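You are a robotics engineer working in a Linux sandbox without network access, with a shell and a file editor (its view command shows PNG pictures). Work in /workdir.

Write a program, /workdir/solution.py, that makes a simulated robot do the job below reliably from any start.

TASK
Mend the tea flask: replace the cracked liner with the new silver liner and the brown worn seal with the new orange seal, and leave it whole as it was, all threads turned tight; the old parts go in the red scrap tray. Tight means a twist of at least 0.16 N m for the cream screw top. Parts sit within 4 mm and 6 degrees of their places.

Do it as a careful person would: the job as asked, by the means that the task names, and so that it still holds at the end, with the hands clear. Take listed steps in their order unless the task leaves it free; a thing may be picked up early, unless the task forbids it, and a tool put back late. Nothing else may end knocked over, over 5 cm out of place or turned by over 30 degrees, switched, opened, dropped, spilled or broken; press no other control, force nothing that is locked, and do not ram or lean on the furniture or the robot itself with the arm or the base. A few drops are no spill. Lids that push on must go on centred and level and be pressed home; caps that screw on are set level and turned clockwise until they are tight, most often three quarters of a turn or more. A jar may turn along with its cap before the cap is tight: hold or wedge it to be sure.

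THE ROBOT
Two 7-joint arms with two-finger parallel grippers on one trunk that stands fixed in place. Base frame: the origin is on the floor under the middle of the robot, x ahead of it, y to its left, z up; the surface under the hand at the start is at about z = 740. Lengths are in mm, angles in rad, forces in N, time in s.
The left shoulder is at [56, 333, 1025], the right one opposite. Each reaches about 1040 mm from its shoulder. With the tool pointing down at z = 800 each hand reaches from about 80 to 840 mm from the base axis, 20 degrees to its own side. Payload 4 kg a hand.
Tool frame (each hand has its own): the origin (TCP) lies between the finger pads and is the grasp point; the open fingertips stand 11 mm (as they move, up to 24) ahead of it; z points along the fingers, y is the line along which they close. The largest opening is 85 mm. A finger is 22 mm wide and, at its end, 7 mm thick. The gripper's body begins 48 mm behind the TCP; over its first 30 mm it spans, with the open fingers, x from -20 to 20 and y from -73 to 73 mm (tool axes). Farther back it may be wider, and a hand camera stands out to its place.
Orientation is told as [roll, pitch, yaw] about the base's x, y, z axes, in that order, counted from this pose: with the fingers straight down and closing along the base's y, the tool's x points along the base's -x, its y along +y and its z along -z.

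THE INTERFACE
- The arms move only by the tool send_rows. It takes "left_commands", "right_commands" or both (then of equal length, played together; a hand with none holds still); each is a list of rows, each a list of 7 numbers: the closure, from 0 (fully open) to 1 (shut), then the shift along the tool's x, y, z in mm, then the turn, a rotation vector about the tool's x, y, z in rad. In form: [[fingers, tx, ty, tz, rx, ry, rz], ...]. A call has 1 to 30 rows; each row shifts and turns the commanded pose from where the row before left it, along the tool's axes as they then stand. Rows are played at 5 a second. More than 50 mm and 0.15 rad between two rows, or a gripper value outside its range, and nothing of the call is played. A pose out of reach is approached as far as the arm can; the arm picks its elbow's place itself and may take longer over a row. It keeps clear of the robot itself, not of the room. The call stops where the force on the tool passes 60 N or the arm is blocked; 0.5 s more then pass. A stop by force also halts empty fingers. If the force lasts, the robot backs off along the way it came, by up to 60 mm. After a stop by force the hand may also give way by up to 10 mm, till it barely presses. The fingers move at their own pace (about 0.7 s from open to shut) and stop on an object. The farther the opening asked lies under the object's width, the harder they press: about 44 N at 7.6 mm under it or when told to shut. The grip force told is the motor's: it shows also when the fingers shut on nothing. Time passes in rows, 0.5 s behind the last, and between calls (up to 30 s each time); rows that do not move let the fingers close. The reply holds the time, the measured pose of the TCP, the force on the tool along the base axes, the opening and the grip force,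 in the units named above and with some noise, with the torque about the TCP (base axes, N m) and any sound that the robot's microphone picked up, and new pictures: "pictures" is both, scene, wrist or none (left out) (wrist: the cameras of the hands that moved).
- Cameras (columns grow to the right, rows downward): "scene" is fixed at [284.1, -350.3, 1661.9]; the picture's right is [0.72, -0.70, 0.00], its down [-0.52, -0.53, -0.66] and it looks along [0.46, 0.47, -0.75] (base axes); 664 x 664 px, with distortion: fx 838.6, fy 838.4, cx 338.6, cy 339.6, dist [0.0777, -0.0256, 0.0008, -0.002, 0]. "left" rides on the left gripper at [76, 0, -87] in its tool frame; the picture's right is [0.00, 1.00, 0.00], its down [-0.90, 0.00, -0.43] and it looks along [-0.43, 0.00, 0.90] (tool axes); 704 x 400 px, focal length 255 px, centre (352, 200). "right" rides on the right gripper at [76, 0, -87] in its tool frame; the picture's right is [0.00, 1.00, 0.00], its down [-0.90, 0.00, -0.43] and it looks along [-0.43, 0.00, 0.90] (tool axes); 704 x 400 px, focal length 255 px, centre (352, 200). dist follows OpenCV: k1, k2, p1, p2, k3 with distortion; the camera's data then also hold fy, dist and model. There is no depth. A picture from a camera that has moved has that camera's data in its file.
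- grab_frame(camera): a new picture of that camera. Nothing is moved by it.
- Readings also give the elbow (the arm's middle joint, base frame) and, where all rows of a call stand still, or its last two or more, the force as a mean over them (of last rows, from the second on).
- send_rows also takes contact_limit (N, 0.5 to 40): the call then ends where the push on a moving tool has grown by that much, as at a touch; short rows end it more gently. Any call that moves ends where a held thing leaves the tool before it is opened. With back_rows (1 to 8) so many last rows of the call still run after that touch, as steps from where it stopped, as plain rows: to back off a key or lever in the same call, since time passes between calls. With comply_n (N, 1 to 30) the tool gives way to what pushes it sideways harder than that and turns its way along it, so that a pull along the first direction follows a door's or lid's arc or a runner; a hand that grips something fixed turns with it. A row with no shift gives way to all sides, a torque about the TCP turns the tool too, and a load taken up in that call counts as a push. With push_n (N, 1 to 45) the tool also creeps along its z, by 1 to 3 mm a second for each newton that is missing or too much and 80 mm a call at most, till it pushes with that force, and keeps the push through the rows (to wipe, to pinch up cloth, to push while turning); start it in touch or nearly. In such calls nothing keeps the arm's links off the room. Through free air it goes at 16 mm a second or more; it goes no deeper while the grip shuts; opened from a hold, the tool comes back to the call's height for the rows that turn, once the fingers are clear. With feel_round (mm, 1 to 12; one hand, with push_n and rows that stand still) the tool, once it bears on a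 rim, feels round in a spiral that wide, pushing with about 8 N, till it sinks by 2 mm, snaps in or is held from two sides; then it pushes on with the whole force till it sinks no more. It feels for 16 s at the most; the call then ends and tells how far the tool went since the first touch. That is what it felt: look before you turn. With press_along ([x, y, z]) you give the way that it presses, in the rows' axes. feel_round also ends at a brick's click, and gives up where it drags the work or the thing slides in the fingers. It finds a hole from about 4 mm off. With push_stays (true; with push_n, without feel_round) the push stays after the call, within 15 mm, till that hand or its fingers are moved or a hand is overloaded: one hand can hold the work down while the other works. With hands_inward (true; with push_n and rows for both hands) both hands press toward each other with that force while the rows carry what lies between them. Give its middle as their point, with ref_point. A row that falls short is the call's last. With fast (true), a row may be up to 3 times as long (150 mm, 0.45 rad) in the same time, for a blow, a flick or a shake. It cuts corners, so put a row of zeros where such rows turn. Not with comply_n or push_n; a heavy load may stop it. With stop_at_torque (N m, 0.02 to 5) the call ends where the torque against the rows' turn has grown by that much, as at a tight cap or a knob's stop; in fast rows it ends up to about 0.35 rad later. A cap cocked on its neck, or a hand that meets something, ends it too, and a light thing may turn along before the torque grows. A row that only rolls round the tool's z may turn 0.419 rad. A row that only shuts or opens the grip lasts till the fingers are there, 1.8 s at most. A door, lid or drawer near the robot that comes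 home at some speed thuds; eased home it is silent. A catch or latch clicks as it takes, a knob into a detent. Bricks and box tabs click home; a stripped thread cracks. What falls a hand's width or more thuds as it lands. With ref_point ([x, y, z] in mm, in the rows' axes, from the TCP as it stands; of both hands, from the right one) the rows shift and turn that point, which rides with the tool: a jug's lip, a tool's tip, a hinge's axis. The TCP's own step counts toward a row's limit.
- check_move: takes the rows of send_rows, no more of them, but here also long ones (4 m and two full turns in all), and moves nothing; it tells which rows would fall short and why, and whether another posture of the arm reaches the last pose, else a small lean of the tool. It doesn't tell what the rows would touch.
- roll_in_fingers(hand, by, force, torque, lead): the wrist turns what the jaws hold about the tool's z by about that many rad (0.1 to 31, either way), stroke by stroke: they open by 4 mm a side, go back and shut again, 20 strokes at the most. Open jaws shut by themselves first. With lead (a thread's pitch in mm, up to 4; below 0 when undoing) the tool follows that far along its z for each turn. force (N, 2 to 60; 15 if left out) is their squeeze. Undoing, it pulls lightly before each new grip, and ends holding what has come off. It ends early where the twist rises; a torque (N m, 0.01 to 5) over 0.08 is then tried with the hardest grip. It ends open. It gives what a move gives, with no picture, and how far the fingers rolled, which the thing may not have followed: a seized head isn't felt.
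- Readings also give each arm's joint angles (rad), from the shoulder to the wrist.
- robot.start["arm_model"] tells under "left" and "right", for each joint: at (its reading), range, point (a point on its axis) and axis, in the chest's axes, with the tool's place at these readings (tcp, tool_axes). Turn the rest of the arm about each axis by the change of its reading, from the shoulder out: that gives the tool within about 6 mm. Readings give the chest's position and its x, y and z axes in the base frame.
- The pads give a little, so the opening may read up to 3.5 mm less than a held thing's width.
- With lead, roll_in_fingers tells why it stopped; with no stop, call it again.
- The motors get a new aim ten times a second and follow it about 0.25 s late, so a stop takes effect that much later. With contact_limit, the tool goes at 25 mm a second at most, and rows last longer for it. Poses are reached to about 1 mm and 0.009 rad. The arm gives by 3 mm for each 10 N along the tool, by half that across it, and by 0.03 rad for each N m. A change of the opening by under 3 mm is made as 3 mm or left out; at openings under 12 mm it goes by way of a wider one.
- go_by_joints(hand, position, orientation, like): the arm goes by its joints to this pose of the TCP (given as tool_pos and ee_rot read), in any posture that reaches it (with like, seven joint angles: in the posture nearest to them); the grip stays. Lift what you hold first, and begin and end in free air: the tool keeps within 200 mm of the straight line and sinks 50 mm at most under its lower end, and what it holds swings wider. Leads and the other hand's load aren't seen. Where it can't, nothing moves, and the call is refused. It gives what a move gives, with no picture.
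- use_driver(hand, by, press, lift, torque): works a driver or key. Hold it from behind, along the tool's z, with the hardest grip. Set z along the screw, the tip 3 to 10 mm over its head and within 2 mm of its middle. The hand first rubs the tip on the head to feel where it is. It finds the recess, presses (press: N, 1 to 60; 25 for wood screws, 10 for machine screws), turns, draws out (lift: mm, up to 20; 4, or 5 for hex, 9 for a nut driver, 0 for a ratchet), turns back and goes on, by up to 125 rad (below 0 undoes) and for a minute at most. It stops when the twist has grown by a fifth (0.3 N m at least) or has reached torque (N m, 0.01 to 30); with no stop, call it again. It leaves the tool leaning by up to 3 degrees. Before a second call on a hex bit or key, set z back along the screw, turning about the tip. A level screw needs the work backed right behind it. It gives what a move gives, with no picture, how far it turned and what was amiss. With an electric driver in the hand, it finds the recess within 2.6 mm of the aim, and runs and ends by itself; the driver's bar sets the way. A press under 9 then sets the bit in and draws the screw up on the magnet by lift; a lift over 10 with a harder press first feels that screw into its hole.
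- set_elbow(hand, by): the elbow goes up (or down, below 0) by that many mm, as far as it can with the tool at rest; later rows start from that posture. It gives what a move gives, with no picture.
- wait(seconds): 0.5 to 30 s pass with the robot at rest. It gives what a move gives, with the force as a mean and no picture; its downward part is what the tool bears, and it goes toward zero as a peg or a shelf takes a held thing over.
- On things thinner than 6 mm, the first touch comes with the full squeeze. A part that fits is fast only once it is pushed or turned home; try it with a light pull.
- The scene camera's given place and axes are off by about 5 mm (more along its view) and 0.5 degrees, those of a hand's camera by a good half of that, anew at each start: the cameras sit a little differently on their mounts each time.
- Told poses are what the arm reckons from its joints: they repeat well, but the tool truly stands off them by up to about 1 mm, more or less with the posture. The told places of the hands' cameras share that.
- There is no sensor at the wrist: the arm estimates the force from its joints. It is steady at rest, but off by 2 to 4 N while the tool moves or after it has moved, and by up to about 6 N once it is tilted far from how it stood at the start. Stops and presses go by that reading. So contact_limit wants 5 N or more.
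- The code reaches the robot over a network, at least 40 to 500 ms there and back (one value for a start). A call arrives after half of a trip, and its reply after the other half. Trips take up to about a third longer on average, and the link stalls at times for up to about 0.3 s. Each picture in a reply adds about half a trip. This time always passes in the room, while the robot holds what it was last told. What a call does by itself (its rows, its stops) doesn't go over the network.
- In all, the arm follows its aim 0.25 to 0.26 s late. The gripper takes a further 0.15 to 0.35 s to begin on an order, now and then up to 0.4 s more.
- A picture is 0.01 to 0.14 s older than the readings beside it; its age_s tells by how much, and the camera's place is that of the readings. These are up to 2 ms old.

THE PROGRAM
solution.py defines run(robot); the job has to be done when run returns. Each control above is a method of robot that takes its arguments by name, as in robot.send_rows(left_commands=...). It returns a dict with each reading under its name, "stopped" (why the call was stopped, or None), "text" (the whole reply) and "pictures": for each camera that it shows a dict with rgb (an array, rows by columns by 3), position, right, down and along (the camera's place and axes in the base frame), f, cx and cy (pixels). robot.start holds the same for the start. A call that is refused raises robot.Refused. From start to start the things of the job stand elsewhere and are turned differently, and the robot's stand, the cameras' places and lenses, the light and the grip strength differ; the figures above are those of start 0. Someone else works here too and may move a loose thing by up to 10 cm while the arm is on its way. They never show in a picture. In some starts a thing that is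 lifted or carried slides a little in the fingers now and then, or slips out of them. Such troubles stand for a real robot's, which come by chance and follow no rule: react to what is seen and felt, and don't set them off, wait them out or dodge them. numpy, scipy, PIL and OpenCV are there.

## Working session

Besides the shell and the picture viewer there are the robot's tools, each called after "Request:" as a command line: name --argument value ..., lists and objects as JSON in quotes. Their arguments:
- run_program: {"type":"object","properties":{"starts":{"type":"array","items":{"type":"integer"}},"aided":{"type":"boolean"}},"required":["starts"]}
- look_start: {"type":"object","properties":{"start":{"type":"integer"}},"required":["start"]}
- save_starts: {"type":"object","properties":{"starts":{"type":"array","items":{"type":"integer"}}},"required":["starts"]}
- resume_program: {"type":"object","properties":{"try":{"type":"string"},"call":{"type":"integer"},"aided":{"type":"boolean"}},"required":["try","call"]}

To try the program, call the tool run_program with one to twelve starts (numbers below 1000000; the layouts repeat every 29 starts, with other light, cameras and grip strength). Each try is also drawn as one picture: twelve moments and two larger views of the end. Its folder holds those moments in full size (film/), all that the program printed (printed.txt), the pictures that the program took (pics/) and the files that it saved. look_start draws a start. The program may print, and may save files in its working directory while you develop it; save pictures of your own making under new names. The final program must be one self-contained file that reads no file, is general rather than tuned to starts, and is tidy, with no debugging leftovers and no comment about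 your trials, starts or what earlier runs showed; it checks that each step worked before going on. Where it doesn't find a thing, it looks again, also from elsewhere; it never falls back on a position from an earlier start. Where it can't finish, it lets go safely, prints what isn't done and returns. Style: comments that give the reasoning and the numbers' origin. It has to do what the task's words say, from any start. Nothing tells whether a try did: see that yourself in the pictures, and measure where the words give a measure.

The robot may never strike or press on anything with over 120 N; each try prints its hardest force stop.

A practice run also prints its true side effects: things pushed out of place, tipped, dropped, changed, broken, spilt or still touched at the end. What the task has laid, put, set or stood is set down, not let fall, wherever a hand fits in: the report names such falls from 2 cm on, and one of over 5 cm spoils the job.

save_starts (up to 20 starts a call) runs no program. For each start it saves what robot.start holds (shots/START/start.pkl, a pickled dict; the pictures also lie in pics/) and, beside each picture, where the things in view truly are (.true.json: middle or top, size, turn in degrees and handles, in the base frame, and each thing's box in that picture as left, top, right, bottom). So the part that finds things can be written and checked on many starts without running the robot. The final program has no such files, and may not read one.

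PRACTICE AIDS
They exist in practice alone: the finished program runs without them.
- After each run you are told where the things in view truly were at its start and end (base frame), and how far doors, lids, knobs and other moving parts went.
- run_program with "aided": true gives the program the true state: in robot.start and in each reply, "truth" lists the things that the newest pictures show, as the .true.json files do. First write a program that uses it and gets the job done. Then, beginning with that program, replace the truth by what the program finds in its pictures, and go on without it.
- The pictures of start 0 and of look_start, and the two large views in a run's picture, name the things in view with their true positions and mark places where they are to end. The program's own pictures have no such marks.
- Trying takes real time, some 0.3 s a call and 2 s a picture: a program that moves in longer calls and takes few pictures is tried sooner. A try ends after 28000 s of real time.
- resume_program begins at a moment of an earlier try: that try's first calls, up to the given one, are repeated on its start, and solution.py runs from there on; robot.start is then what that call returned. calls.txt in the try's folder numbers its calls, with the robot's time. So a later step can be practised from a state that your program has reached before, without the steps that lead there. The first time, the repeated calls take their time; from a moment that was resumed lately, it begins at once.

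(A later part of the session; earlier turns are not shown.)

```bash
cd /workdir; cat src/s1_head.py src/s2*.py
```

```text
"""Mend the tea flask: new liner and seal in, old ones into the scrap tray.

The left hand does the work and, with its camera, the seeing: each part is a turned shape whose
edges are matched against those in the pictures. The flask is carried to where the right hand can
hold its handle, taken apart from the cup down, put together with the new parts and stood back.
Each move is checked by the jaws' width, by touch and by a new picture, and made again if it failed.

Lengths are in mm, angles in rad, forces in N, all in the base frame unless said otherwise. The sizes
of things are as measured in calibrated pictures and between the jaws; those of the robot are from
its description.
"""
import copy
import math
from contextlib import suppress
from dataclasses import dataclass, replace
from functools import cached_property

import cv2
import numpy as np
from scipy.ndimage import maximum_filter1d
from scipy.spatial.transform import Rotation

UP = np.array([0.0, 0.0, 1.0])
DOWN = np.diag([-1.0, 1.0, -1.0])    # tool axes at roll = pitch = yaw = 0
TABLE = 740.0                        # given with the task
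BOARD = TABLE + 9.0                  # the grey board that the job is laid out on
TRAY_FLOOR, TRAY_RIM = 4.0, 30.0     # over the tray's underside


def norm(v):
    return float(np.linalg.norm(v))


def heading(angle):
    return np.stack([np.cos(angle), np.sin(angle), np.zeros_like(angle)], axis=-1)


def bearing(v):
    return np.arctan2(v[..., 1], v[..., 0])


def wrap(angle):
    return (angle + math.pi) % math.tau - math.pi


def apart(a, b):
    """Distance as seen from above."""
    return np.linalg.norm(a[..., :2] - b[..., :2], axis=-1)


def every(*lists):
    """All combinations of the lists' entries, as one flat array for each list."""
    return [a.ravel() for a in np.meshgrid(*lists, indexing="ij")]


def grid(centre, reach, step):
    """A level square of points around centre, as rows by columns by 3."""
    line = step * np.arange(-(reach // step), reach // step + 1)
    return centre + np.dstack([*np.meshgrid(line, line, indexing="ij"), np.zeros((len(line),) * 2)])


class Lost(Exception):
    """A thing is not to be found, from wherever the hand looks."""


class Trouble(Exception):
    """A step did not work out, and may be tried again."""


class NoWay(Trouble):
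    """No pose of the hand does what is wanted."""


class Slipped(Trouble):
    """The held thing has left the fingers."""


@dataclass(frozen=True)
class Pose:
    """A tool pose with level jaws, or an array of them. face is the bearing of the camera's side
    of the hand, and tilt leans the fingers from straight down toward that side."""
    p: np.ndarray
    face: float
    tilt: float = 0.0

    @property
    def axes(self):
        return tool_axes(self.face, self.tilt)

    def __getitem__(self, index):
        return Pose(self.p[index], self.face[index], self.tilt[index])

    def moved(self, shift):
        return replace(self, p=self.p + shift)

    def at_height(self, z):
        return self.moved((z - self.p[..., 2:]) * UP)


def tool_axes(face, tilt):
    """The tool's x, y and z as columns; face and tilt may be arrays."""
    cf, sf, ct, st = np.broadcast_arrays(np.cos(face), np.sin(face), np.cos(tilt), np.sin(tilt))
    rows = [[cf * ct, sf, cf * st], [sf * ct, -cf, sf * st], [st, 0 * st, -ct]]
    return np.moveaxis(np.array(rows), (0, 1), (-2, -1))


# ---------------------------------------------------------------- shapes

@dataclass(frozen=True)
class Shape:
    """A turned thing: outlines as (radius, height) corners from the foot up, and bore rims."""
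    outlines: list
    bores: list
    mirror: bool = False
    above: float = -1.0              # edges below this height are not looked for

    @cached_property
    def height(self):
        return max(outline[-1][1] for outline in self.outlines)

    @cached_property
    def radius(self):
        return max(r for outline in self.outlines for r, _ in outline)

    def plus(self, other, at):
        """This shape with another one on the same axis, its foot at the given height."""
        *outlines, bores = ([(r, h + at) for r, h in corners] for corners in (*other.outlines, other.bores))
        return Shape(self.outlines + outlines, self.bores + bores)

    def radius_at(self, h):
        return np.max([np.interp(h, *np.transpose(o)[::-1], left=0, right=0) for o in self.outlines], axis=0)

    def rest(self, axis):
        """The height of its middle over the ground that it rests on with this axis."""
        return max(r * norm(axis[:2]) + (self.height / 2 - h) * axis[2]
                   for outline in self.outlines for r, h in [(0, 0), *outline])

    def slices(self, foot, axis):
        """Centres and radii of cross sections, close enough together to stand for the solid."""
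        h = np.linspace(0, self.height, math.ceil(self.height / 14) + 1)
        radii = np.max([self.radius_at(h + d) for d in (-4, 0, 4)], axis=0)
        return foot + np.outer(h, axis), np.where(radii > 0, radii, self.radius)

    def rings(self, foot, axis, grow=0.0):
        """Ten points round each cross section."""
        centres, radii = self.slices(foot, axis)
        a = np.linspace(0, math.tau, 10, endpoint=False)
        circle = np.c_[np.cos(a), np.sin(a)] @ np.linalg.svd([axis])[2][1:]
        return centres[:, None] + (radii + grow)[:, None, None] * circle

    def hides(self, points, eye):
        """Which points the shape hides from eye, all in the shape's own frame."""
        rays = (eye - points) / np.linalg.norm(eye - points, axis=1, keepdims=True)
        march = points[:, None] + rays[:, None] * np.geomspace(1.5, 200, 18)[:, None]
        return (np.hypot(march[..., 0], march[..., 1]) < self.radius_at(march[..., 2]) - 0.4).any(axis=1)

    def edges(self, foot, axis, eye, spacing=4.0):
        """Points and tangents of the creases and silhouettes that are seen from eye."""
        level = (eye - foot) @ axis
        out = eye - foot - level * axis + 1e-6
        away = norm(out)
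        frame = np.array([out / away, np.cross(axis, out / away), axis])
        points, tangents = [], []
        for r, h in sum(self.outlines, self.bores):
            a = np.linspace(0, math.tau, max(12, int(math.tau * r / spacing)), endpoint=False)
            points.append(np.c_[r * np.cos(a), r * np.sin(a), np.full_like(a, h)])
            tangents.append(np.c_[-np.sin(a), np.cos(a), np.zeros_like(a)])
        for outline in self.outlines:
            for (r0, h0), (r1, h1) in zip(outline, outline[1:]):
                if h1 - h0 < 2 * spacing:
                    continue
                # The sight lines touch a cone where they touch its section at the eye's level.
                touch = (r0 + (r1 - r0) * (level - h0) / (h1 - h0)) / away
                if abs(touch) >= 1:
                    continue
                angles = [math.acos(touch), -math.acos(touch)]
                if self.mirror and r0 == r1 and abs(axis[2]) < 0.3:
                    # A lying mirror shows the table at its sides, up to a sharp horizon.
                    angles += [bearing(frame @ UP) / 2 + side * math.pi / 4 for side in (-1, 1)]
                for a in angles:
                    line = segment(r0 * heading(a) + h0 * UP, r1 * heading(a) + h1 * UP, spacing)
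                    points.append(line[0])
                    tangents.append(line[1])
        points, tangents = np.vstack(points), np.vstack(tangents)
        seen = ~self.hides(points, np.array([away, 0.0, level])) & (points[:, 2] > self.above)
        return foot + points[seen] @ frame, tangents[seen] @ frame


def segment(a, b, spacing):
    """Points and tangents between two ends."""
    a, b = np.array(a, float), np.array(b, float)
    t = np.linspace(0, 1, int(norm(b - a) / spacing) + 2)[1:-1, None]
    return a + t * (b - a), np.tile((b - a) / norm(b - a), (len(t), 1))


def joined(segments):
    return tuple(np.vstack(column) for column in zip(*segments))


BODY = Shape([[(47, 0), (47, 107)], [(45.4, 107), (45.4, 125)]], [(41, 125)])
LINER = Shape([[(37.8, 13), (37.8, 110), (21.2, 130.5), (21.2, 160)]], [(15.75, 160)], mirror=True)
COLLAR = Shape([[(44.9, 1.7), (27.6, 14.8), (27.6, 28)]], [(22, 28)])
SEAL = Shape([[(25.55, 0), (25.55, 14)]], [(15.2, 14)])
TOP = Shape([[(50.6, 0), (50.6, 18), (33.1, 38), (33.1, 63.4)], [(24, 63.4), (24, 85)],
             [(18.45, 85.7), (18.45, 97)]], [])
CUP = Shape([[(29, 0), (29, 43.2), (26.2, 46.2)]], [])
# The handle is a bent tube; its middle line as (distance from the flask's axis, height).
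HANDLE, HANDLE_RADIUS = [(50, 98), (78, 98), (87, 89), (87, 30), (78, 21), (50, 21)], 7.0
HANDLE_ROOM = Shape([[(24, 0), (24, 105)]], [])


# ---------------------------------------------------------------- pictures

def finger_length(opening):
    """How far the fingertips stand ahead of the TCP: they swing forward as the jaws shut."""
    return float(np.interp(opening, [14, 41, 51, 58, 66, 85], [24, 22.6, 21, 19.5, 17.5, 11]))


def gripper_blocks(opening):
    """Convex blocks, in the tool frame, that hold what the hand's camera sees of its own hand."""
    half, tip = opening / 2, finger_length(opening)
    blocks = [[(x, y, z) for x in (-30, 30) for y in (-45, 45) for z in (-60, -75)]]
    for s in (-1, 1):
        pad = (half - 1, tip + 1), (half + 9, tip + 1), (half - 1, tip - 40), (half + 19, tip - 40)
        links = (half, tip - 40), (half + 19, tip - 38), (half + 36, -52), (min(half, 10), -60)
        blocks.append([(x, s * y, z) for x in (-12, 12) for y, z in pad])
        blocks.append([(x, s * y, z) for x in (-20, 20) for y, z in links])
    return np.array(blocks, float)


class View:
    """A hand camera's picture, with the edge field that shapes are matched against."""

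    def __init__(self, picture, mount):
        self.rgb = picture["rgb"]
        self.f, self.centre = picture["f"], np.array([picture["cx"], picture["cy"]]) - 0.5
        self.told_eye = np.array(picture["position"], float)
        self.told_axes = np.array([picture["right"], picture["down"], picture["along"]], float)
        self.remount(mount)
        self.open = np.pad(np.ones(np.array(self.rgb.shape[:2]) - 4, bool), 2)
        # The square root evens out the contrast of dark and bright parts.
        image = cv2.GaussianBlur(np.sqrt(self.rgb.astype(np.float32)), (0, 0), 0.7)
        gx = cv2.Scharr(image, cv2.CV_32F, 1, 0, scale=1 / 32)
        gy = cv2.Scharr(image, cv2.CV_32F, 0, 1, scale=1 / 32)
        self.tensor = np.dstack([(gx * gx).sum(2), (gx * gy).sum(2), (gy * gy).sum(2)])
        xx, xy, yy = np.moveaxis(self.tensor, 2, 0)
        # Most of a picture is plain, so the median gradient is the grain.
        self.grain = 4 * float(np.median(xx + yy)) + 1e-3
        # Edge direction as a doubled angle, of length 1 on any clear edge and 0 on plain ground.
        field = np.dstack([xx - yy, 2 * xy]) / (xx + yy + 3 * self.grain)[..., None]
        self.field = cv2.GaussianBlur(field, (0, 0), 0.8)
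        # Hue as log(red / green), log(green / blue) and log(green). The room is nearly grey, so the
        # median of these is the colour cast and the exposure.
        logs = np.log(cv2.GaussianBlur(self.rgb.astype(np.float32), (0, 0), 1.0) + 3)
        hue = np.dstack([logs[..., :2] - logs[..., 1:], logs[..., 1]])
        self.hue = hue - np.median(hue, axis=(0, 1))

    def remount(self, mount):
        """Correct the told camera pose by a shift and a turn in the camera's own axes."""
        self.eye = self.told_eye + mount[:3] @ self.told_axes
        self.axes = Rotation.from_rotvec(mount[3:]).as_matrix() @ self.told_axes

    def without(self, blocks):
        """This view with the given convex blocks of points masked out."""
        mask = np.zeros(self.open.shape, np.uint8)
        for block in blocks:
            if ((block - self.eye) @ self.axes[2]).min() > 5:
                cv2.fillConvexPoly(mask, cv2.convexHull(self.project(block).round().astype(np.int32)), 1)
        view = copy.copy(self)
        view.open = self.open & (cv2.dilate(mask, np.ones((5, 5), np.uint8)) == 0)
        return view

    def blurred(self, pixels):
        """This view with wider edges, for a search in coarse steps."""
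        view = copy.copy(self)
        view.field = cv2.GaussianBlur(self.field, (0, 0), pixels)
        return view

    def project(self, points):
        q = (points - self.eye) @ self.axes.T
        return self.centre + self.f * q[..., :2] / np.maximum(q[..., 2:], 1.0)

    def lookup(self, pixels):
        """Nearest pixel indices, and which of them are open to view."""
        column = np.clip(pixels[..., 0].round(), 0, self.open.shape[1] - 1).astype(int)
        row = np.clip(pixels[..., 1].round(), 0, self.open.shape[0] - 1).astype(int)
        return row, column, self.open[row, column]

    def hue_at(self, points):
        row, column, seen = self.lookup(self.project(points))
        return self.hue[row, column], seen

    def normals(self, points, tangents):
        along = self.project(points + 0.5 * tangents) - self.project(points - 0.5 * tangents)
        along /= np.linalg.norm(along, axis=-1, keepdims=True) + 1e-9
        return np.stack([-along[..., 1], along[..., 0]], axis=-1)

    def agreement(self, points, tangents, shifts=np.zeros((1, 3))):
        """For each shift of the model's edges: the share of them that the picture's edges run
        along, and the share that is in view."""
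        n = self.normals(points, tangents)
        doubled = np.c_[n[:, 0] ** 2 - n[:, 1] ** 2, 2 * n[:, 0] * n[:, 1]].astype(np.float32)
        row, column, seen = self.lookup(self.project(points + shifts[:, None]))
        match = np.einsum("spk,pk,sp->s", self.field[row, column], doubled, seen)
        return match / max(len(points), 1), seen.sum(1) / max(len(points), 1)

    def snap(self, points, tangents, reach):
        """Search along each model edge's normal for the real edge, to a fraction of a pixel."""
        pixels, n = self.project(points), self.normals(points, tangents)
        steps = np.arange(-math.ceil(reach) - 1, math.ceil(reach) + 1.01, 0.5)
        line = (pixels[:, None] + n[:, None] * steps[:, None]).astype(np.float32)
        xx, xy, yy = np.moveaxis(cv2.remap(self.tensor, line[..., 0], line[..., 1], cv2.INTER_CUBIC), 2, 0)
        across = xx * n[:, :1] ** 2 + 2 * xy * n[:, :1] * n[:, 1:] + yy * n[:, 1:] ** 2
        before, here, after = across[:, :-2], across[:, 1:-1], across[:, 2:]
        peak = (here >= before) & (here > after) & (here > 0.75 * (xx + yy)[:, 1:-1])
        worth = peak * here / (np.abs(here) + 3 * self.grain) * np.exp(-0.5 * (steps[1:-1] / reach) ** 2)
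        best = np.arange(len(points)), worth.argmax(1)
        bend = np.minimum(before[best] - 2 * here[best] + after[best], -1e-9)
        offset = steps[1:-1][best[1]] + np.clip(0.25 * (before[best] - after[best]) / bend, -0.5, 0.5)
        weight = worth[best] * (worth[best] > 0.15) * self.lookup(pixels)[2]
        return pixels + n * offset[:, None], n, weight


def score(match, seen):
    """The matching share of the edges in view. A thing that is mostly hidden can't score high."""
    return match / np.maximum(seen, 0.6)


def rate(views, shape, foot, axis):
    return float(score(*np.sum([view.agreement(*shape.edges(foot, axis, view.eye)) for view in views], axis=0))[0])


def scan(views, shape, feet, axis):
    """The score of the shape with its foot at each of the given places."""
    patches = np.unique(feet[:, :2] // 130, axis=0, return_inverse=True)[1].ravel()
    sums = np.zeros((2, len(feet)))
    # The outline changes little within a patch, so one model serves the whole of it.
    for patch in range(patches.max() + 1):
        here = patches == patch
        middle = feet[here].mean(0)
        for view in views:
            sums[:, here] += view.agreement(*shape.edges(middle, axis, view.eye, shape.radius / 4), feet[here] - middle)
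    return score(*sums)


def fit(views, edges, pose_of, start, spread, reaches=(4, 3, 2, 1.5, 1.2)):
    """Fit pose_of(parameters) = (foot, axis) so that edges(foot, axis, eye, spacing) lie on those
    in the views. spread says how far each parameter may be expected from its start value."""
    start, spread = np.array(start, float), np.array(spread, float)
    x = start.copy()
    for reach in reaches:
        foot, axis = pose_of(x)
        matches = []
        for view in views:
            points, tangents = edges(foot, axis, view.eye, 2.0)
            matches.append((view, points - foot, *view.snap(points, tangents, reach)))

        def misfit(y):
            foot_y, axis_y = pose_of(y)
            turn = np.cross(axis, axis_y)
            errors = [((view.project(foot_y + p + np.cross(turn, p)) - found) * n).sum(1)
                      for view, p, found, n, _ in matches]
            return np.concatenate(errors)

        weight = np.concatenate([m[4] for m in matches])
        for _ in range(3):
            e = misfit(x)
            jacobian = np.array([(misfit(x + d) - e) / 0.01 for d in np.diag(0.01 * spread)]).T
            w = weight / (1 + (e / (0.4 * reach)) ** 2)
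            step = np.linalg.solve(jacobian.T @ (jacobian * w[:, None]) + np.eye(len(x)),
                                   -jacobian.T @ (w * e) - (x - start) / spread)
            x = x + step * spread
    return x


def settle(views, shape, foot, axis, shift, lean):
    """Refine a pose whose place is good to shift (x, y, z) and whose axis is good to lean."""
    middle = foot + axis * shape.height / 2
    across = np.linalg.svd([axis])[2][1:]

    def pose_of(x):
        leant = (axis + x[3:] @ across) / norm(axis + x[3:] @ across)
        return middle + x[:3] - leant * shape.height / 2, leant

    return pose_of(fit(views, shape.edges, pose_of, np.zeros(5), [*shift, lean, lean]))


def find_mount(picture, tcp, axes):
    """How the camera truly sits, from where it sees the wide open fingertips. They are about as
    far from it as the work is, so the small tilt that they can't tell hardly matters."""
    # The pad's back edge and tip, and the finger's rounded end and outer edge, in the tool frame.
    outline = [((-10.6, 42.6, -20), (-10.6, 42.6, 6)), ((-8, 42.6, 9.6), (7, 42.6, 9.6)),
               ((11, 43.5, 6.3), (11, 49, 6.3)), ((11, 49.1, -2), (11, 49.1, 5))]
    points, tangents = joined(segment(*np.array(ends) * (1, s, 1), 0.7) for ends in outline for s in (-1, 1))
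    points, tangents = tcp + points @ axes.T, tangents @ axes.T
    view = View(picture, np.zeros(6))
    shifts = np.mgrid[-12:13, -12:13, -14:15].reshape(3, -1).T * (1, 1, 2)
    rough = shifts[view.agreement(points[::3], tangents[::3], -shifts @ view.axes)[0].argmax()]

    def pose_of(mount):
        view.remount(mount)
        return tcp, UP

    return fit([view], lambda *_: (points, tangents), pose_of, [*rough, 0, 0, 0],
               [4, 4, 8, 1e-4, 1e-4, 0.005], reaches=(3, 2, 1.5))


def find_handle(views, shape, foot):
    """The bearing at which a handle on the flask matches the pictures best."""
    bearings, scores = np.radians(np.arange(-180.0, 180, 2)), []
    for angle in bearings:
        corners = [r * heading(angle) + h * UP for r, h in HANDLE]
        middle, tangents = joined(segment(a, b, 3.0) for a, b in zip(corners, corners[1:]))
        sums = np.zeros((2, 1))
        for view in views:
            aside = np.cross(tangents, foot + middle - view.eye)
            aside *= HANDLE_RADIUS / (np.linalg.norm(aside, axis=1, keepdims=True) + 1e-9)
            points = np.vstack([middle + aside, middle - aside])
            shown = ~shape.hides(points, view.eye - foot)
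            sums += shown.mean() * np.array(view.agreement(foot + points[shown], np.vstack([tangents] * 2)[shown]))
        scores.append(score(*sums)[0])
    return bearings[np.argmax(scores)]
```

```bash
cd /workdir; cat src/s3*.py src/s4*.py
```

```text
# ---------------------------------------------------------------- arms

# From robot.start["arm_model"]: the shoulders, the links, and the limits of the wrist's joints.
SHOULDER = {"left": np.array([60.0, 330.0, 1025.0]), "right": np.array([60.0, -330.0, 1025.0])}
UPPER_ARM, FOREARM, WRIST_TO_TCP = 421.0, 314.0, 309.5
FOLDED, STRETCHED = 260.0, 722.0     # shoulder to wrist, some 15 mm inside the elbow's range
WRIST_BEND, WRIST_ROLL = 2.04, 3.05
ACROSS = 1.05                        # swung farther inward than this, an arm may meet the trunk
REST = [0.0] * 6                     # a row that doesn't move


def posture(side, pose):
    """The elbow-up joint angles for a pose, and their strain: 0 where the arm takes the pose with
    ease, 1 at the border of what it can do."""
    axes = pose.axes
    wrist = pose.p - WRIST_TO_TCP * axes[..., 2] - SHOULDER[side]
    span = np.linalg.norm(wrist, axis=-1)
    d = np.clip(span, FOLDED, STRETCHED)
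    swing = bearing(wrist)
    elbow = np.arccos((d * d - UPPER_ARM ** 2 - FOREARM ** 2) / (2 * UPPER_ARM * FOREARM))
    lift = np.arccos(wrist[..., 2] / span) - np.arcsin(FOREARM * np.sin(elbow) / d)
    forearm = tool_axes(swing, math.pi - lift - elbow) * (-1, -1, 1)
    m = np.swapaxes(forearm, -1, -2) @ (axes * (-1, -1, 1))
    first, last = np.arctan2(m[..., 1, 2], m[..., 0, 2]), np.arctan2(m[..., 2, 1], -m[..., 2, 0])
    bend = np.arccos(np.clip(m[..., 2, 2], -1, 1))
    if side == "left":
        angles = [-swing, lift, 0 * swing, elbow, first, bend, last]
    else:
        # The right hand points across the table, which it does best with its wrist bent backward.
        angles = [swing, lift, 0 * swing, elbow, wrap(math.pi - first), -bend, wrap(math.pi - last)]
    # The rolls strain less than their limit says: the arm eases them by swinging its elbow.
    roll = np.maximum(np.abs(angles[4]), np.abs(angles[6]))
    strain = np.max([(span - STRETCHED) / 60 + 1, (FOLDED - span) / 60 + 1, (bend - WRIST_BEND) / 0.4 + 1.1,
                     (roll - WRIST_ROLL) / 1.2 + 0.8, (angles[0] - ACROSS) / 0.4 + 1, 0 * span], axis=0)
    return np.stack(angles, axis=-1), strain


def gripper_balls(opening):
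    """The hand, its camera and the wrist as balls: x, y, z in the tool frame, and radius."""
    half, tip = opening / 2, finger_length(opening)
    finger = np.array([(0, half + 3, tip - 11, 11), (0, half + 8, tip - 28, 13),
                       (0, half + 14, tip - 48, 20), (0, half / 2 + 31, -62, 21)])
    body = [(0, 0, -70, 22), (0, 0, -105, 44), (0, 0, -155, 46), (0, 0, -210, 50), (0, 0, -265, 52),
            (0, 0, -320, 55), (80, 0, -98, 34), (58, 0, -180, 42)]
    return np.vstack([finger, finger * (1, -1, 1, 1), body])


class Hand:
    """One arm with its gripper and camera."""

    def __init__(self, robot, side):
        self.robot, self.side = robot, side
        self.reading = robot.start
        self.closure = 1 - min(self.opening / 85, 1)
        self.wide = 85.0             # the opening that the jaws were last shut from
        self.face = bearing(self.axes[:, 0])
        self.mount = np.zeros(6)

    @property
    def p(self):
        return np.array(self.reading[self.side + "_tool_pos"], float)

    @property
    def axes(self):
        return Rotation.from_euler("xyz", self.reading[self.side + "_ee_rot"]).as_matrix() @ DOWN

    @property
    def opening(self):
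        return self.reading[self.side + "_gripper_width"]

    @property
    def joints(self):
        return self.reading[self.side + "_joint angles"]

    @property
    def pull(self):
        return -self.reading[self.side + "_contact_force"][2]

    @property
    def flipped(self):
        """In passing its straight position the left wrist may turn over. It then has little room
        to roll."""
        return self.side == "left" and self.joints[5] < 0 and abs(self.joints[4]) > math.pi / 2

    @property
    def pose(self):
        """The measured pose, its face counted on from the last one asked for."""
        axes = self.axes
        face = self.face + wrap(bearing(axes[:, 1]) + math.pi / 2 - self.face)
        return Pose(self.p, face, math.atan2(axes[2, 0], -axes[2, 2]))

    @property
    def balls(self):
        balls = gripper_balls(self.opening)
        return np.c_[self.p + balls[:, :3] @ self.axes.T, balls[:, 3]]

    def outward(self, points):
        """The face that twists the wrist least at these points."""
        return bearing(points - SHOULDER[self.side])

    def strain(self, pose):
        return posture(self.side, pose)[1]

    def call(self, control, **arguments):
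        """Use one of the robot's controls. Returns why it stopped early, if it did."""
        try:
            self.reading = getattr(self.robot, control)(**arguments)
        except self.robot.Refused as refusal:
            raise Trouble(f"{control} was refused: {refusal}") from refusal
        stopped = self.reading["stopped"]
        if stopped and "left the tool" in stopped:
            raise Slipped(stopped)
        return stopped

    def send(self, rows, **options):
        for i in range(0, len(rows), 30):
            batch = [[self.closure, *map(float, row)] for row in rows[i:i + 30]]
            stopped = self.call("send_rows", **{self.side + "_commands": batch}, **options)
            if stopped:
                return stopped
        return None

    def rows(self, path, step):
        """Rows from the measured pose through the poses of path, and one at rest to settle. A row
        may shift by 50 mm and turn by 0.15 rad."""
        p, axes, rows = self.p, self.axes, []
        for pose in path:
            turn = Rotation.from_matrix(axes.T @ pose.axes).as_rotvec()
            count = max(1, math.ceil(norm(pose.p - p) / step), math.ceil(norm(turn) / 0.14))
            for _ in range(count):
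                rows.append([*(axes.T @ (pose.p - p) / count), *(turn / count)])
                axes = axes @ Rotation.from_rotvec(turn / count).as_matrix()
            p = pose.p
        self.face = path[-1].face
        return rows + [REST]

    def go(self, *path, step=38.0):
        stopped = self.send(self.rows(path, step))
        if stopped:
            raise Trouble(f"the {self.side} hand was stopped: {stopped}")
        if norm(self.p - path[-1].p) > 10:
            raise Trouble(f"the {self.side} hand fell short of its aim")

    def rise(self, by, step=20.0):
        self.go(self.pose.moved(by * UP), step=step)

    def feel(self, pose, limit=6.0):
        """Move toward pose till something is touched; True if so. The force reading wanders by
        up to 4 N, so a touch counts only when a second push gets no farther."""
        while self.send(self.rows([pose], 5.0), contact_limit=limit):
            touch = self.p
            if not self.send(self.rows([pose], 2.5), contact_limit=6.0):
                break
            if norm(self.p - touch) < 1.5:
                return True
        return False

    def jaws(self, opening):
        closure, self.wide = 1 - min(opening / 85, 1), opening or self.wide
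        if closure != self.closure or abs(opening - self.opening) > 3:
            self.closure = closure
            with suppress(Slipped):          # also told of a ring that only buckles between them
                self.send([REST])

    def pinches(self, width):
        """Shut the jaws. True if they then read about that width."""
        self.jaws(0)
        return abs(self.opening - width) < 5

    def roll(self, by, **options):
        """Turn what the jaws hold. One call ends after a minute, which is about two turns."""
        for _ in range(3):
            stopped = self.call("roll_in_fingers", hand=self.side, by=by, **options)
            by -= self.reading["fingers rolled"]
            if stopped or abs(by) < 0.5:
                break
        # The last joint tells which way round the wrist is wound now.
        self.face = self.outward(self.p) - self.joints[6]

    def lift_elbow(self):
        """Turning the tool swings the elbow aside, till the wrist runs out of range."""
        if abs(self.joints[2]) > 0.6:
            self.call("set_elbow", hand=self.side, by=300)

    def unwind(self, pose, ready_for=None):
        """Go to pose by the joints, into the posture that suits it or the pose ready_for. Both
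        ends must be in free air."""
        orientation = Rotation.from_matrix(pose.axes @ DOWN).as_euler("xyz")
        self.call("go_by_joints", hand=self.side, position=pose.p.tolist(), orientation=orientation.tolist(),
                  like=posture(self.side, ready_for or pose)[0].tolist())
        self.face = pose.face

    def shoot(self):
        """A picture, with the pose and the opening that it was taken at."""
        return self.robot.grab_frame(camera=self.side)["pictures"][self.side], self.p, self.axes, self.opening

    def view(self, picture, p, axes, opening):
        return View(picture, self.mount).without(p + gripper_blocks(opening) @ axes.T)


# ---------------------------------------------------------------- ways over the table

CLEARANCE = 14.0                     # the arm cuts corners by up to 10 mm


def headroom(probes, discs, poses, margin):
    """For each pose, the least TCP height at which the probes (balls in the tool frame) stay
    margin clear of the discs (upright cylinders: x, y, radius, top)."""
    heights = []
    r = probes[:, 3:]
    for p, axes in zip(poses.p, poses.axes):
        q = probes[:, :3] @ axes.T
        near = discs[apart(discs, p) - discs[:, 2] < (np.hypot(q[:, 0], q[:, 1]) + r[:, 0]).max() + margin]
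        gap = np.maximum(apart((p + q)[:, None], near) - near[:, 2] - margin, 0)
        need = near[:, 3] + margin + np.sqrt(np.maximum(r * r - gap * gap, 0)) - q[:, 2:]
        heights.append(need[gap <= r].max(initial=0.0))
    return np.array(heights)


def effort(hand, poses, rise):
    """How awkward the poses are, and the way in to them from rise above with less tilt. Over 20
    they can't be taken."""
    way_in = replace(poses.moved(rise * UP), tilt=np.minimum(poses.tilt, 0.9))
    strain = np.maximum(hand.strain(poses), hand.strain(way_in))
    twist = np.abs(poses.face - hand.outward(poses.p))
    return 20 * (strain > 0.92) + 4 * np.maximum(strain - 0.4, 0) + (0.3 + poses.tilt ** 2) * twist + np.abs(poses.tilt)


def easiest(hand, poses, costs, probes, discs, rise=75.0):
    """The index of the pose that is easiest to take and leaves room around the hand."""
    costs = costs + effort(hand, poses, rise)
    shortlist = np.argsort(costs)[:300]
    short = poses[shortlist]
    tight, snug = (headroom(probes, discs, short, margin) - short.p[:, 2] for margin in (3, 22))
    costs = costs[shortlist] + np.clip(2 * tight, 0, 20) + 0.7 * (snug > 0)
    if costs.min() >= 20:
        raise NoWay(f"the {hand.side} hand has no way to get there")
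    return shortlist[costs.argmin()]


def route(hand, goal, probes, discs, inland, cruise):
    """Poses that lead over and around the discs to goal, or to as low above it as is clear.

    A load stays low and inland, so that it comes to no harm if it slips. An empty hand rises
    toward the height cruise, clear of whatever may have been moved."""
    start = hand.pose
    turn = max(abs(goal.face - start.face), abs(goal.tilt - start.tilt))

    def by_way_of(via):
        corners = np.array([start.p, via, goal.p])
        marks = np.r_[0, np.cumsum(apart(corners[1:], corners[:-1]) + 1e-3)]
        t = np.linspace(0, 1, 3 * math.ceil(max(marks[2] / 34, turn / 0.12)) + 1)
        done, to_go = t * marks[2], (1 - t) * marks[2]
        path = Pose(np.array([np.interp(done, marks, c) for c in corners.T]).T,
                    start.face + t * (goal.face - start.face), start.tilt + t * (goal.tilt - start.tilt))
        need = headroom(probes, discs, path, CLEARANCE)
        z = np.max([maximum_filter1d(need, 7, mode="nearest"), start.p[2] - 2.5 * done, goal.p[2] - 2.5 * to_go,
                    np.minimum(cruise, np.minimum(start.p[2] + 1.5 * done, goal.p[2] + 1.5 * to_go))], axis=0)
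        path = path.at_height(z[:, None])[::3]
        cost = marks[2] + 1e4 * max(hand.strain(path).max() - 0.92, 0)
        if not cruise:
            cost += marks[2] * np.mean((z - TABLE)[::3] / 40 + np.maximum(130 - inland(path.p), 0) / 30)
        return cost, [path[i] for i in range(len(path.p))] + [goal.at_height(max(goal.p[2], need[-1]))]

    middle = (start.p + goal.p) / 2
    vias = grid(middle, 240, 80).reshape(-1, 3) if apart(start.p, goal.p) > 40 else [middle]
    return min(map(by_way_of, vias), key=lambda way: way[0])[1]


# ---------------------------------------------------------------- the things on the table

# The limits lie about halfway between each colour's hue and its nearest neighbour's.
def is_orange(hue):
    return (hue[..., 0] > 0.3) & (hue[..., 1] > 0.25)


def is_red(hue):
    return (hue[..., 0] > 0.33) & (hue[..., 1] < 0.25)


def is_teal(hue):
    return hue[..., 0] < -0.2


def is_black(hue):
    return hue[..., 2] < -0.35


def is_brown(hue):
    return (hue[..., 0] > 0.09) & ~is_orange(hue) & (hue[..., 1] > 0.03)


@dataclass(frozen=True)
class Grip:
    """A way to hold a part."""
    height: float                    # of the fingertips over its foot; lying, of the TCP along it
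    width: float                     # what the jaws read when they hold it
    opening: float                   # of the jaws before and after
    aside: float = 0.0               # of the TCP from the part's axis, along the jaws
    squashes: bool = False           # the part loses its shape in this grip
    tilts: tuple = (0.0, 0.1, 0.2, 0.3, 0.4, 0.5, 0.6, 0.7, 0.8, 0.9)

    def poses(self, part, faces, tilts):
        if not part.upright:
            # The camera faces the part's upper end, so that pitching the hand up stands it up.
            faces = faces + wrap(bearing(part.axis) - faces)
            return Pose(np.tile(part.foot + self.height * part.axis, (len(faces), 1)), faces, tilts)
        # A tilted finger, 22 mm wide, reaches lowest with its corner.
        height = self.height + finger_length(self.width) * np.cos(tilts) + 11 * np.sin(tilts)
        return Pose(part.foot + np.outer(height, part.axis) + self.aside * heading(faces - math.pi / 2), faces, tilts)


@dataclass(eq=False)
class Part:
    name: str
    shape: Shape
    grip: Grip
    lying_grip: Grip = None
    flask_grip: Grip = None          # needed instead to take it off the flask or to put it on
    seat: float = 0.0                # height of its foot in the whole flask
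    proud: float = 0.0               # how far over that seat it stands till it is pressed or screwed
    press: float = 6.0               # the push that puts it in its seat
    sure: float = 0.4                # the score from which a match is this part
    colour: object = None            # a test that the hue of its upper end passes
    handle: float = None             # the bearing of its handle, if it has one
    foot: np.ndarray = None          # None while it is in the hand or its place isn't known
    axis: np.ndarray = None

    @property
    def middle(self):
        return self.foot + self.axis * self.shape.height / 2

    @property
    def upright(self):
        # Standing half on the board's edge leans a part by 0.2 rad at the most.
        return self.axis[2] > math.cos(0.45)

    def stands_at(self, place, within=6.0):
        return self.foot is not None and apart(place, self.foot) < within

    @property
    def solids(self):
        """The shapes that fill its room, each with its foot and axis."""
        solids = [(self.shape, self.foot, self.axis)]
        if self.handle is not None:
            solids.append((HANDLE_ROOM, self.foot + 71 * heading(self.handle), self.axis))
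        return solids

    @property
    def discs(self):
        slices = [shape.slices(foot, axis) for shape, foot, axis in self.solids]
        return np.vstack([np.c_[c[:, :2], r, c[:, 2] + r * norm(self.axis[:2])] for c, r in slices])

    @property
    def blocks(self):
        """Convex blocks that hold it, to mask it out of a picture."""
        rings = [shape.rings(foot, axis, grow=4.0) for shape, foot, axis in self.solids]
        return [block for r in rings for block in np.concatenate([r[:-1], r[1:]], axis=1)]


@dataclass(frozen=True)
class Rectangle:
    centre: np.ndarray
    yaw: float                       # of its first side
    size: tuple

    def at(self, u, v):
        return self.centre + u * heading(self.yaw) + v * heading(self.yaw + math.pi / 2)

    def sides(self):
        u, v = np.array(self.size) / 2
        corners = [self.at(-u, -v), self.at(u, -v), self.at(u, v), self.at(-u, v)]
        return list(zip(corners, corners[1:] + corners[:1]))

    def inset(self, points):
        """How far inside it the points lie; below 0 outside."""
        u, v = ((points - self.centre) @ heading(self.yaw + turn) for turn in (0, math.pi / 2))
        return np.minimum(self.size[0] / 2 - np.abs(u), self.size[1] / 2 - np.abs(v))


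MAP_STEP = 5.0
MAP = grid(np.array([600.0, 150.0, 0.0]), 800, MAP_STEP)[60:-60]     # all that the arms can reach


def best_rectangle(evidence, size, yaws, rim=0.0):
    """Where on the map a rectangle holds the most evidence, less that in a rim around it."""
    cells = grid(np.zeros(3), math.hypot(*size) / 2 + 1.5 * rim + MAP_STEP, MAP_STEP)
    found = []
    for yaw in yaws:
        inset = Rectangle(np.zeros(3), yaw, size).inset(cells)
        inside = np.clip(inset / MAP_STEP + 0.5, 0, 1)
        kernel = inside / inside.sum()
        if rim:
            around = (inset > -rim) - inside
            kernel -= around / around.sum()
        response = cv2.filter2D(evidence.astype(np.float32), -1, kernel, borderType=cv2.BORDER_CONSTANT)
        found.append((response.max(), Rectangle(MAP.reshape(-1, 3)[response.argmax()], yaw, size)))
    return max(found, key=lambda item: item[0])


def find_board(views):
    """The board is bluer than the table around it, by 0.1 and more. Its first side points away
    from the robot."""
    hues, seen = zip(*(view.hue_at(MAP + BOARD * UP) for view in views))
    blue = -np.array(hues)[..., :2].sum(-1)
    seen = np.array(seen) & (np.abs(blue) < 0.25)        # strong colours are things on top
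    # Ground that no view shows counts as half board.
    evidence = ((np.clip(blue / 0.1, 0, 1) * seen).sum(0) + 0.05) / (seen.sum(0) + 0.1)
    contrast, board = best_rectangle(evidence, (280, 800), np.radians(np.arange(-30, 30.1, 0.5)), rim=30)
    note(f"   board {contrast:.2f}")
    return board if contrast > 0.3 else None


def find_tray(views, known=None):
    """The tray stands where both its floor and its rim are seen red, whatever the viewpoint."""
    red, seen = np.zeros((2, *MAP.shape[:2]), bool)
    for view in views:
        (low, low_seen), (high, high_seen) = (view.hue_at(MAP + z * UP) for z in (BOARD, BOARD + TRAY_RIM))
        red |= is_red(low) & is_red(high) & low_seen & high_seen
        seen |= low_seen & high_seen
    evidence = 2.0 * red - seen
    share, tray = best_rectangle(evidence, (210, 140), np.radians(np.arange(0, 180, 2)))
    if share < 0.3 or known and share < evidence[known.inset(MAP) > 0].mean() + 0.1:
        return known
    return tray


def table_edge(views, start, way):
    """How far from start the table is seen to reach along way: up to the first long straight
    edge, or to the end of the pictures."""
    steps = np.arange(30.0, 500.0, 2.0)
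    line = segment(*(start + side * 140 * np.cross(UP, way) for side in (-1, 1)), 4.0)
    match, seen = np.sum([view.agreement(*line, np.outer(steps, way)) for view in views], axis=0)
    scores = score(match, seen)
    ends = (scores > max(0.3, 0.6 * scores.max())) | (seen < 0.3) | (steps == steps[-1])
    return steps[ends.argmax()]


class Bench:
    """What is known of the table and of the things on it."""

    def __init__(self, views, board, tray):
        self.board, self.tray = board, tray
        front = board.at(-140, 0) + TABLE * UP
        self.near = front[0] - table_edge(views, front, heading(math.pi))
        corner = np.array([self.near + 150, board.at(0, 400)[1], TABLE])
        self.left = corner[1] + table_edge(views, corner, heading(math.pi / 2))
        self.things = []             # the flask and the parts that are loose on the table

    def on_ground(self, points):
        """The points, brought to the height of the table, the board or the tray's floor."""
        z = np.where(self.board.inset(points) > 0, BOARD, TABLE)
        under_tray = BOARD if self.board.inset(self.tray.centre) > 0 else TABLE
        z = np.where(self.tray.inset(points) > 0, under_tray + TRAY_FLOOR, z)
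        return points * (1, 1, 0) + z[..., None] * UP

    def inland(self, points):
        """Distance from the table's edges and from the leaflet behind the board."""
        behind = (points - self.board.at(140, 0)) @ heading(self.board.yaw)
        return np.minimum(np.minimum(points[..., 0] - self.near, self.left - points[..., 1]), -behind)

    def flat(self, points):
        """The radius of the level ground around each point."""
        return np.min([self.inland(points), np.abs(self.board.inset(points)), np.abs(self.tray.inset(points))], axis=0)

    def others(self, part):
        return [thing for thing in self.things if thing is not part and thing.foot is not None]

    def discs(self, without=None):
        """The obstacles as upright cylinders: x, y, radius and the height of the top."""
        discs = [thing.discs for thing in self.others(without)]
        for a, b in self.tray.sides():
            discs.append([(*p[:2], 4, BOARD + TRAY_RIM) for p in np.linspace(a, b, 11)[1:]])
        # The leaflet, 265 mm high, leans back from the left part of the board's far edge and rises
        # 2 mm for each one. Very wide cylinders make the steps of that slope.
        discs.append([(*self.board.at(140 + depth + 4000, 280)[:2], 4000, TABLE + 2 * depth + 25)
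                      for depth in range(0, 121, 12)])
        return np.vstack(discs)

    def unexplained(self, view, part):
        """The view with all the known things masked out but the part."""
        blocks = [block for thing in self.others(part) for block in thing.blocks]
        for rectangle, top in ((self.board, BOARD), (self.tray, BOARD + TRAY_RIM)):
            for a, b in rectangle.sides():
                posts = np.linspace(a, b, 9)[:, None] + np.outer((TABLE, top), UP)
                blocks += list(np.concatenate([posts[:-1], posts[1:]], axis=1))
        return view.without(blocks)

    def lacks(self, part, view):
        """Whether the view shows the part's place without the part, give or take 6 mm."""
        shifts = grid(np.zeros(3), 6, 2).reshape(-1, 3)
        match, seen = self.unexplained(view, part).agreement(*part.shape.edges(part.foot, part.axis, view.eye), shifts)
        return seen.min() > 0.2 and (match / seen).max() < 0.5 * part.sure

    def places(self, part, centre, reach, step):
        """Points of the ground around centre that the part's middle could be over."""
        points = grid(centre, reach, step).reshape(-1, 3)
        free = (self.inland(points) > 0) & (apart(points, SHOULDER["left"]) < 950)
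        for thing in self.others(part):
            free &= apart(points, thing.middle) > 0.7 * (thing.shape.radius + part.shape.radius)
        return self.on_ground(points[free])

    def sight(self, part, views, centre, reach, axes, ruled_out=()):
        """The best match for the part on the ground around centre, with about one of the axes:
        its score, foot and axis."""
        shape = part.shape
        views = [self.unexplained(view, part) for view in views]
        distance = min(view.eye[2] for view in views) - TABLE - shape.height / 2
        guesses = []
        for axis in axes:
            step = distance / (90 if abs(axis[2]) > 0.9 else 50)         # 3 and 5 pixels
            places = self.places(part, centre, reach, step)
            for place in ruled_out:
                places = places[apart(places, place) > 25]
            if len(places):
                feet = places + shape.rest(axis) * UP - axis * shape.height / 2
                wide = [view.blurred(0.3 * step * view.f / distance) for view in views]
                scores = scan(wide, shape, feet, axis) * painted(part, views, feet, axis)
                guesses.append((scores.max(), feet[scores.argmax()], axis))
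        found = [(0.0, None, None)]
        for _, foot, axis in sorted(guesses, key=lambda guess: -guess[0])[:4]:
            level = self.flat(foot) > shape.radius and abs(axis[2]) > 0.9
            foot, axis = settle(views, shape, foot, axis, (4, 4, 0.3 if level else 3), 0.003 if level else 0.08)
            found.append((rate(views, shape, foot, axis) * painted(part, views, foot[None], axis)[0], foot, axis))
        return max(found, key=lambda item: item[0])


def painted(part, views, feet, axis):
    """1 for the feet at which the part's upper end shows its colour, less where it doesn't."""
    if part.colour is None:
        return np.ones(len(feet))
    rings = part.shape.rings(np.zeros(3), axis, grow=-5.0)
    ring = rings[-1] if axis[2] > -0.5 else rings[0]
    right, seen = np.zeros((2, len(feet)))
    for view in views:
        hue, shown = view.hue_at(feet[:, None] + ring)
        right += (part.colour(hue) & shown).sum(1)
        seen += shown.sum(1)
    return np.clip(0.3 + 1.4 * right / np.maximum(seen, 1), 0, 1)
```

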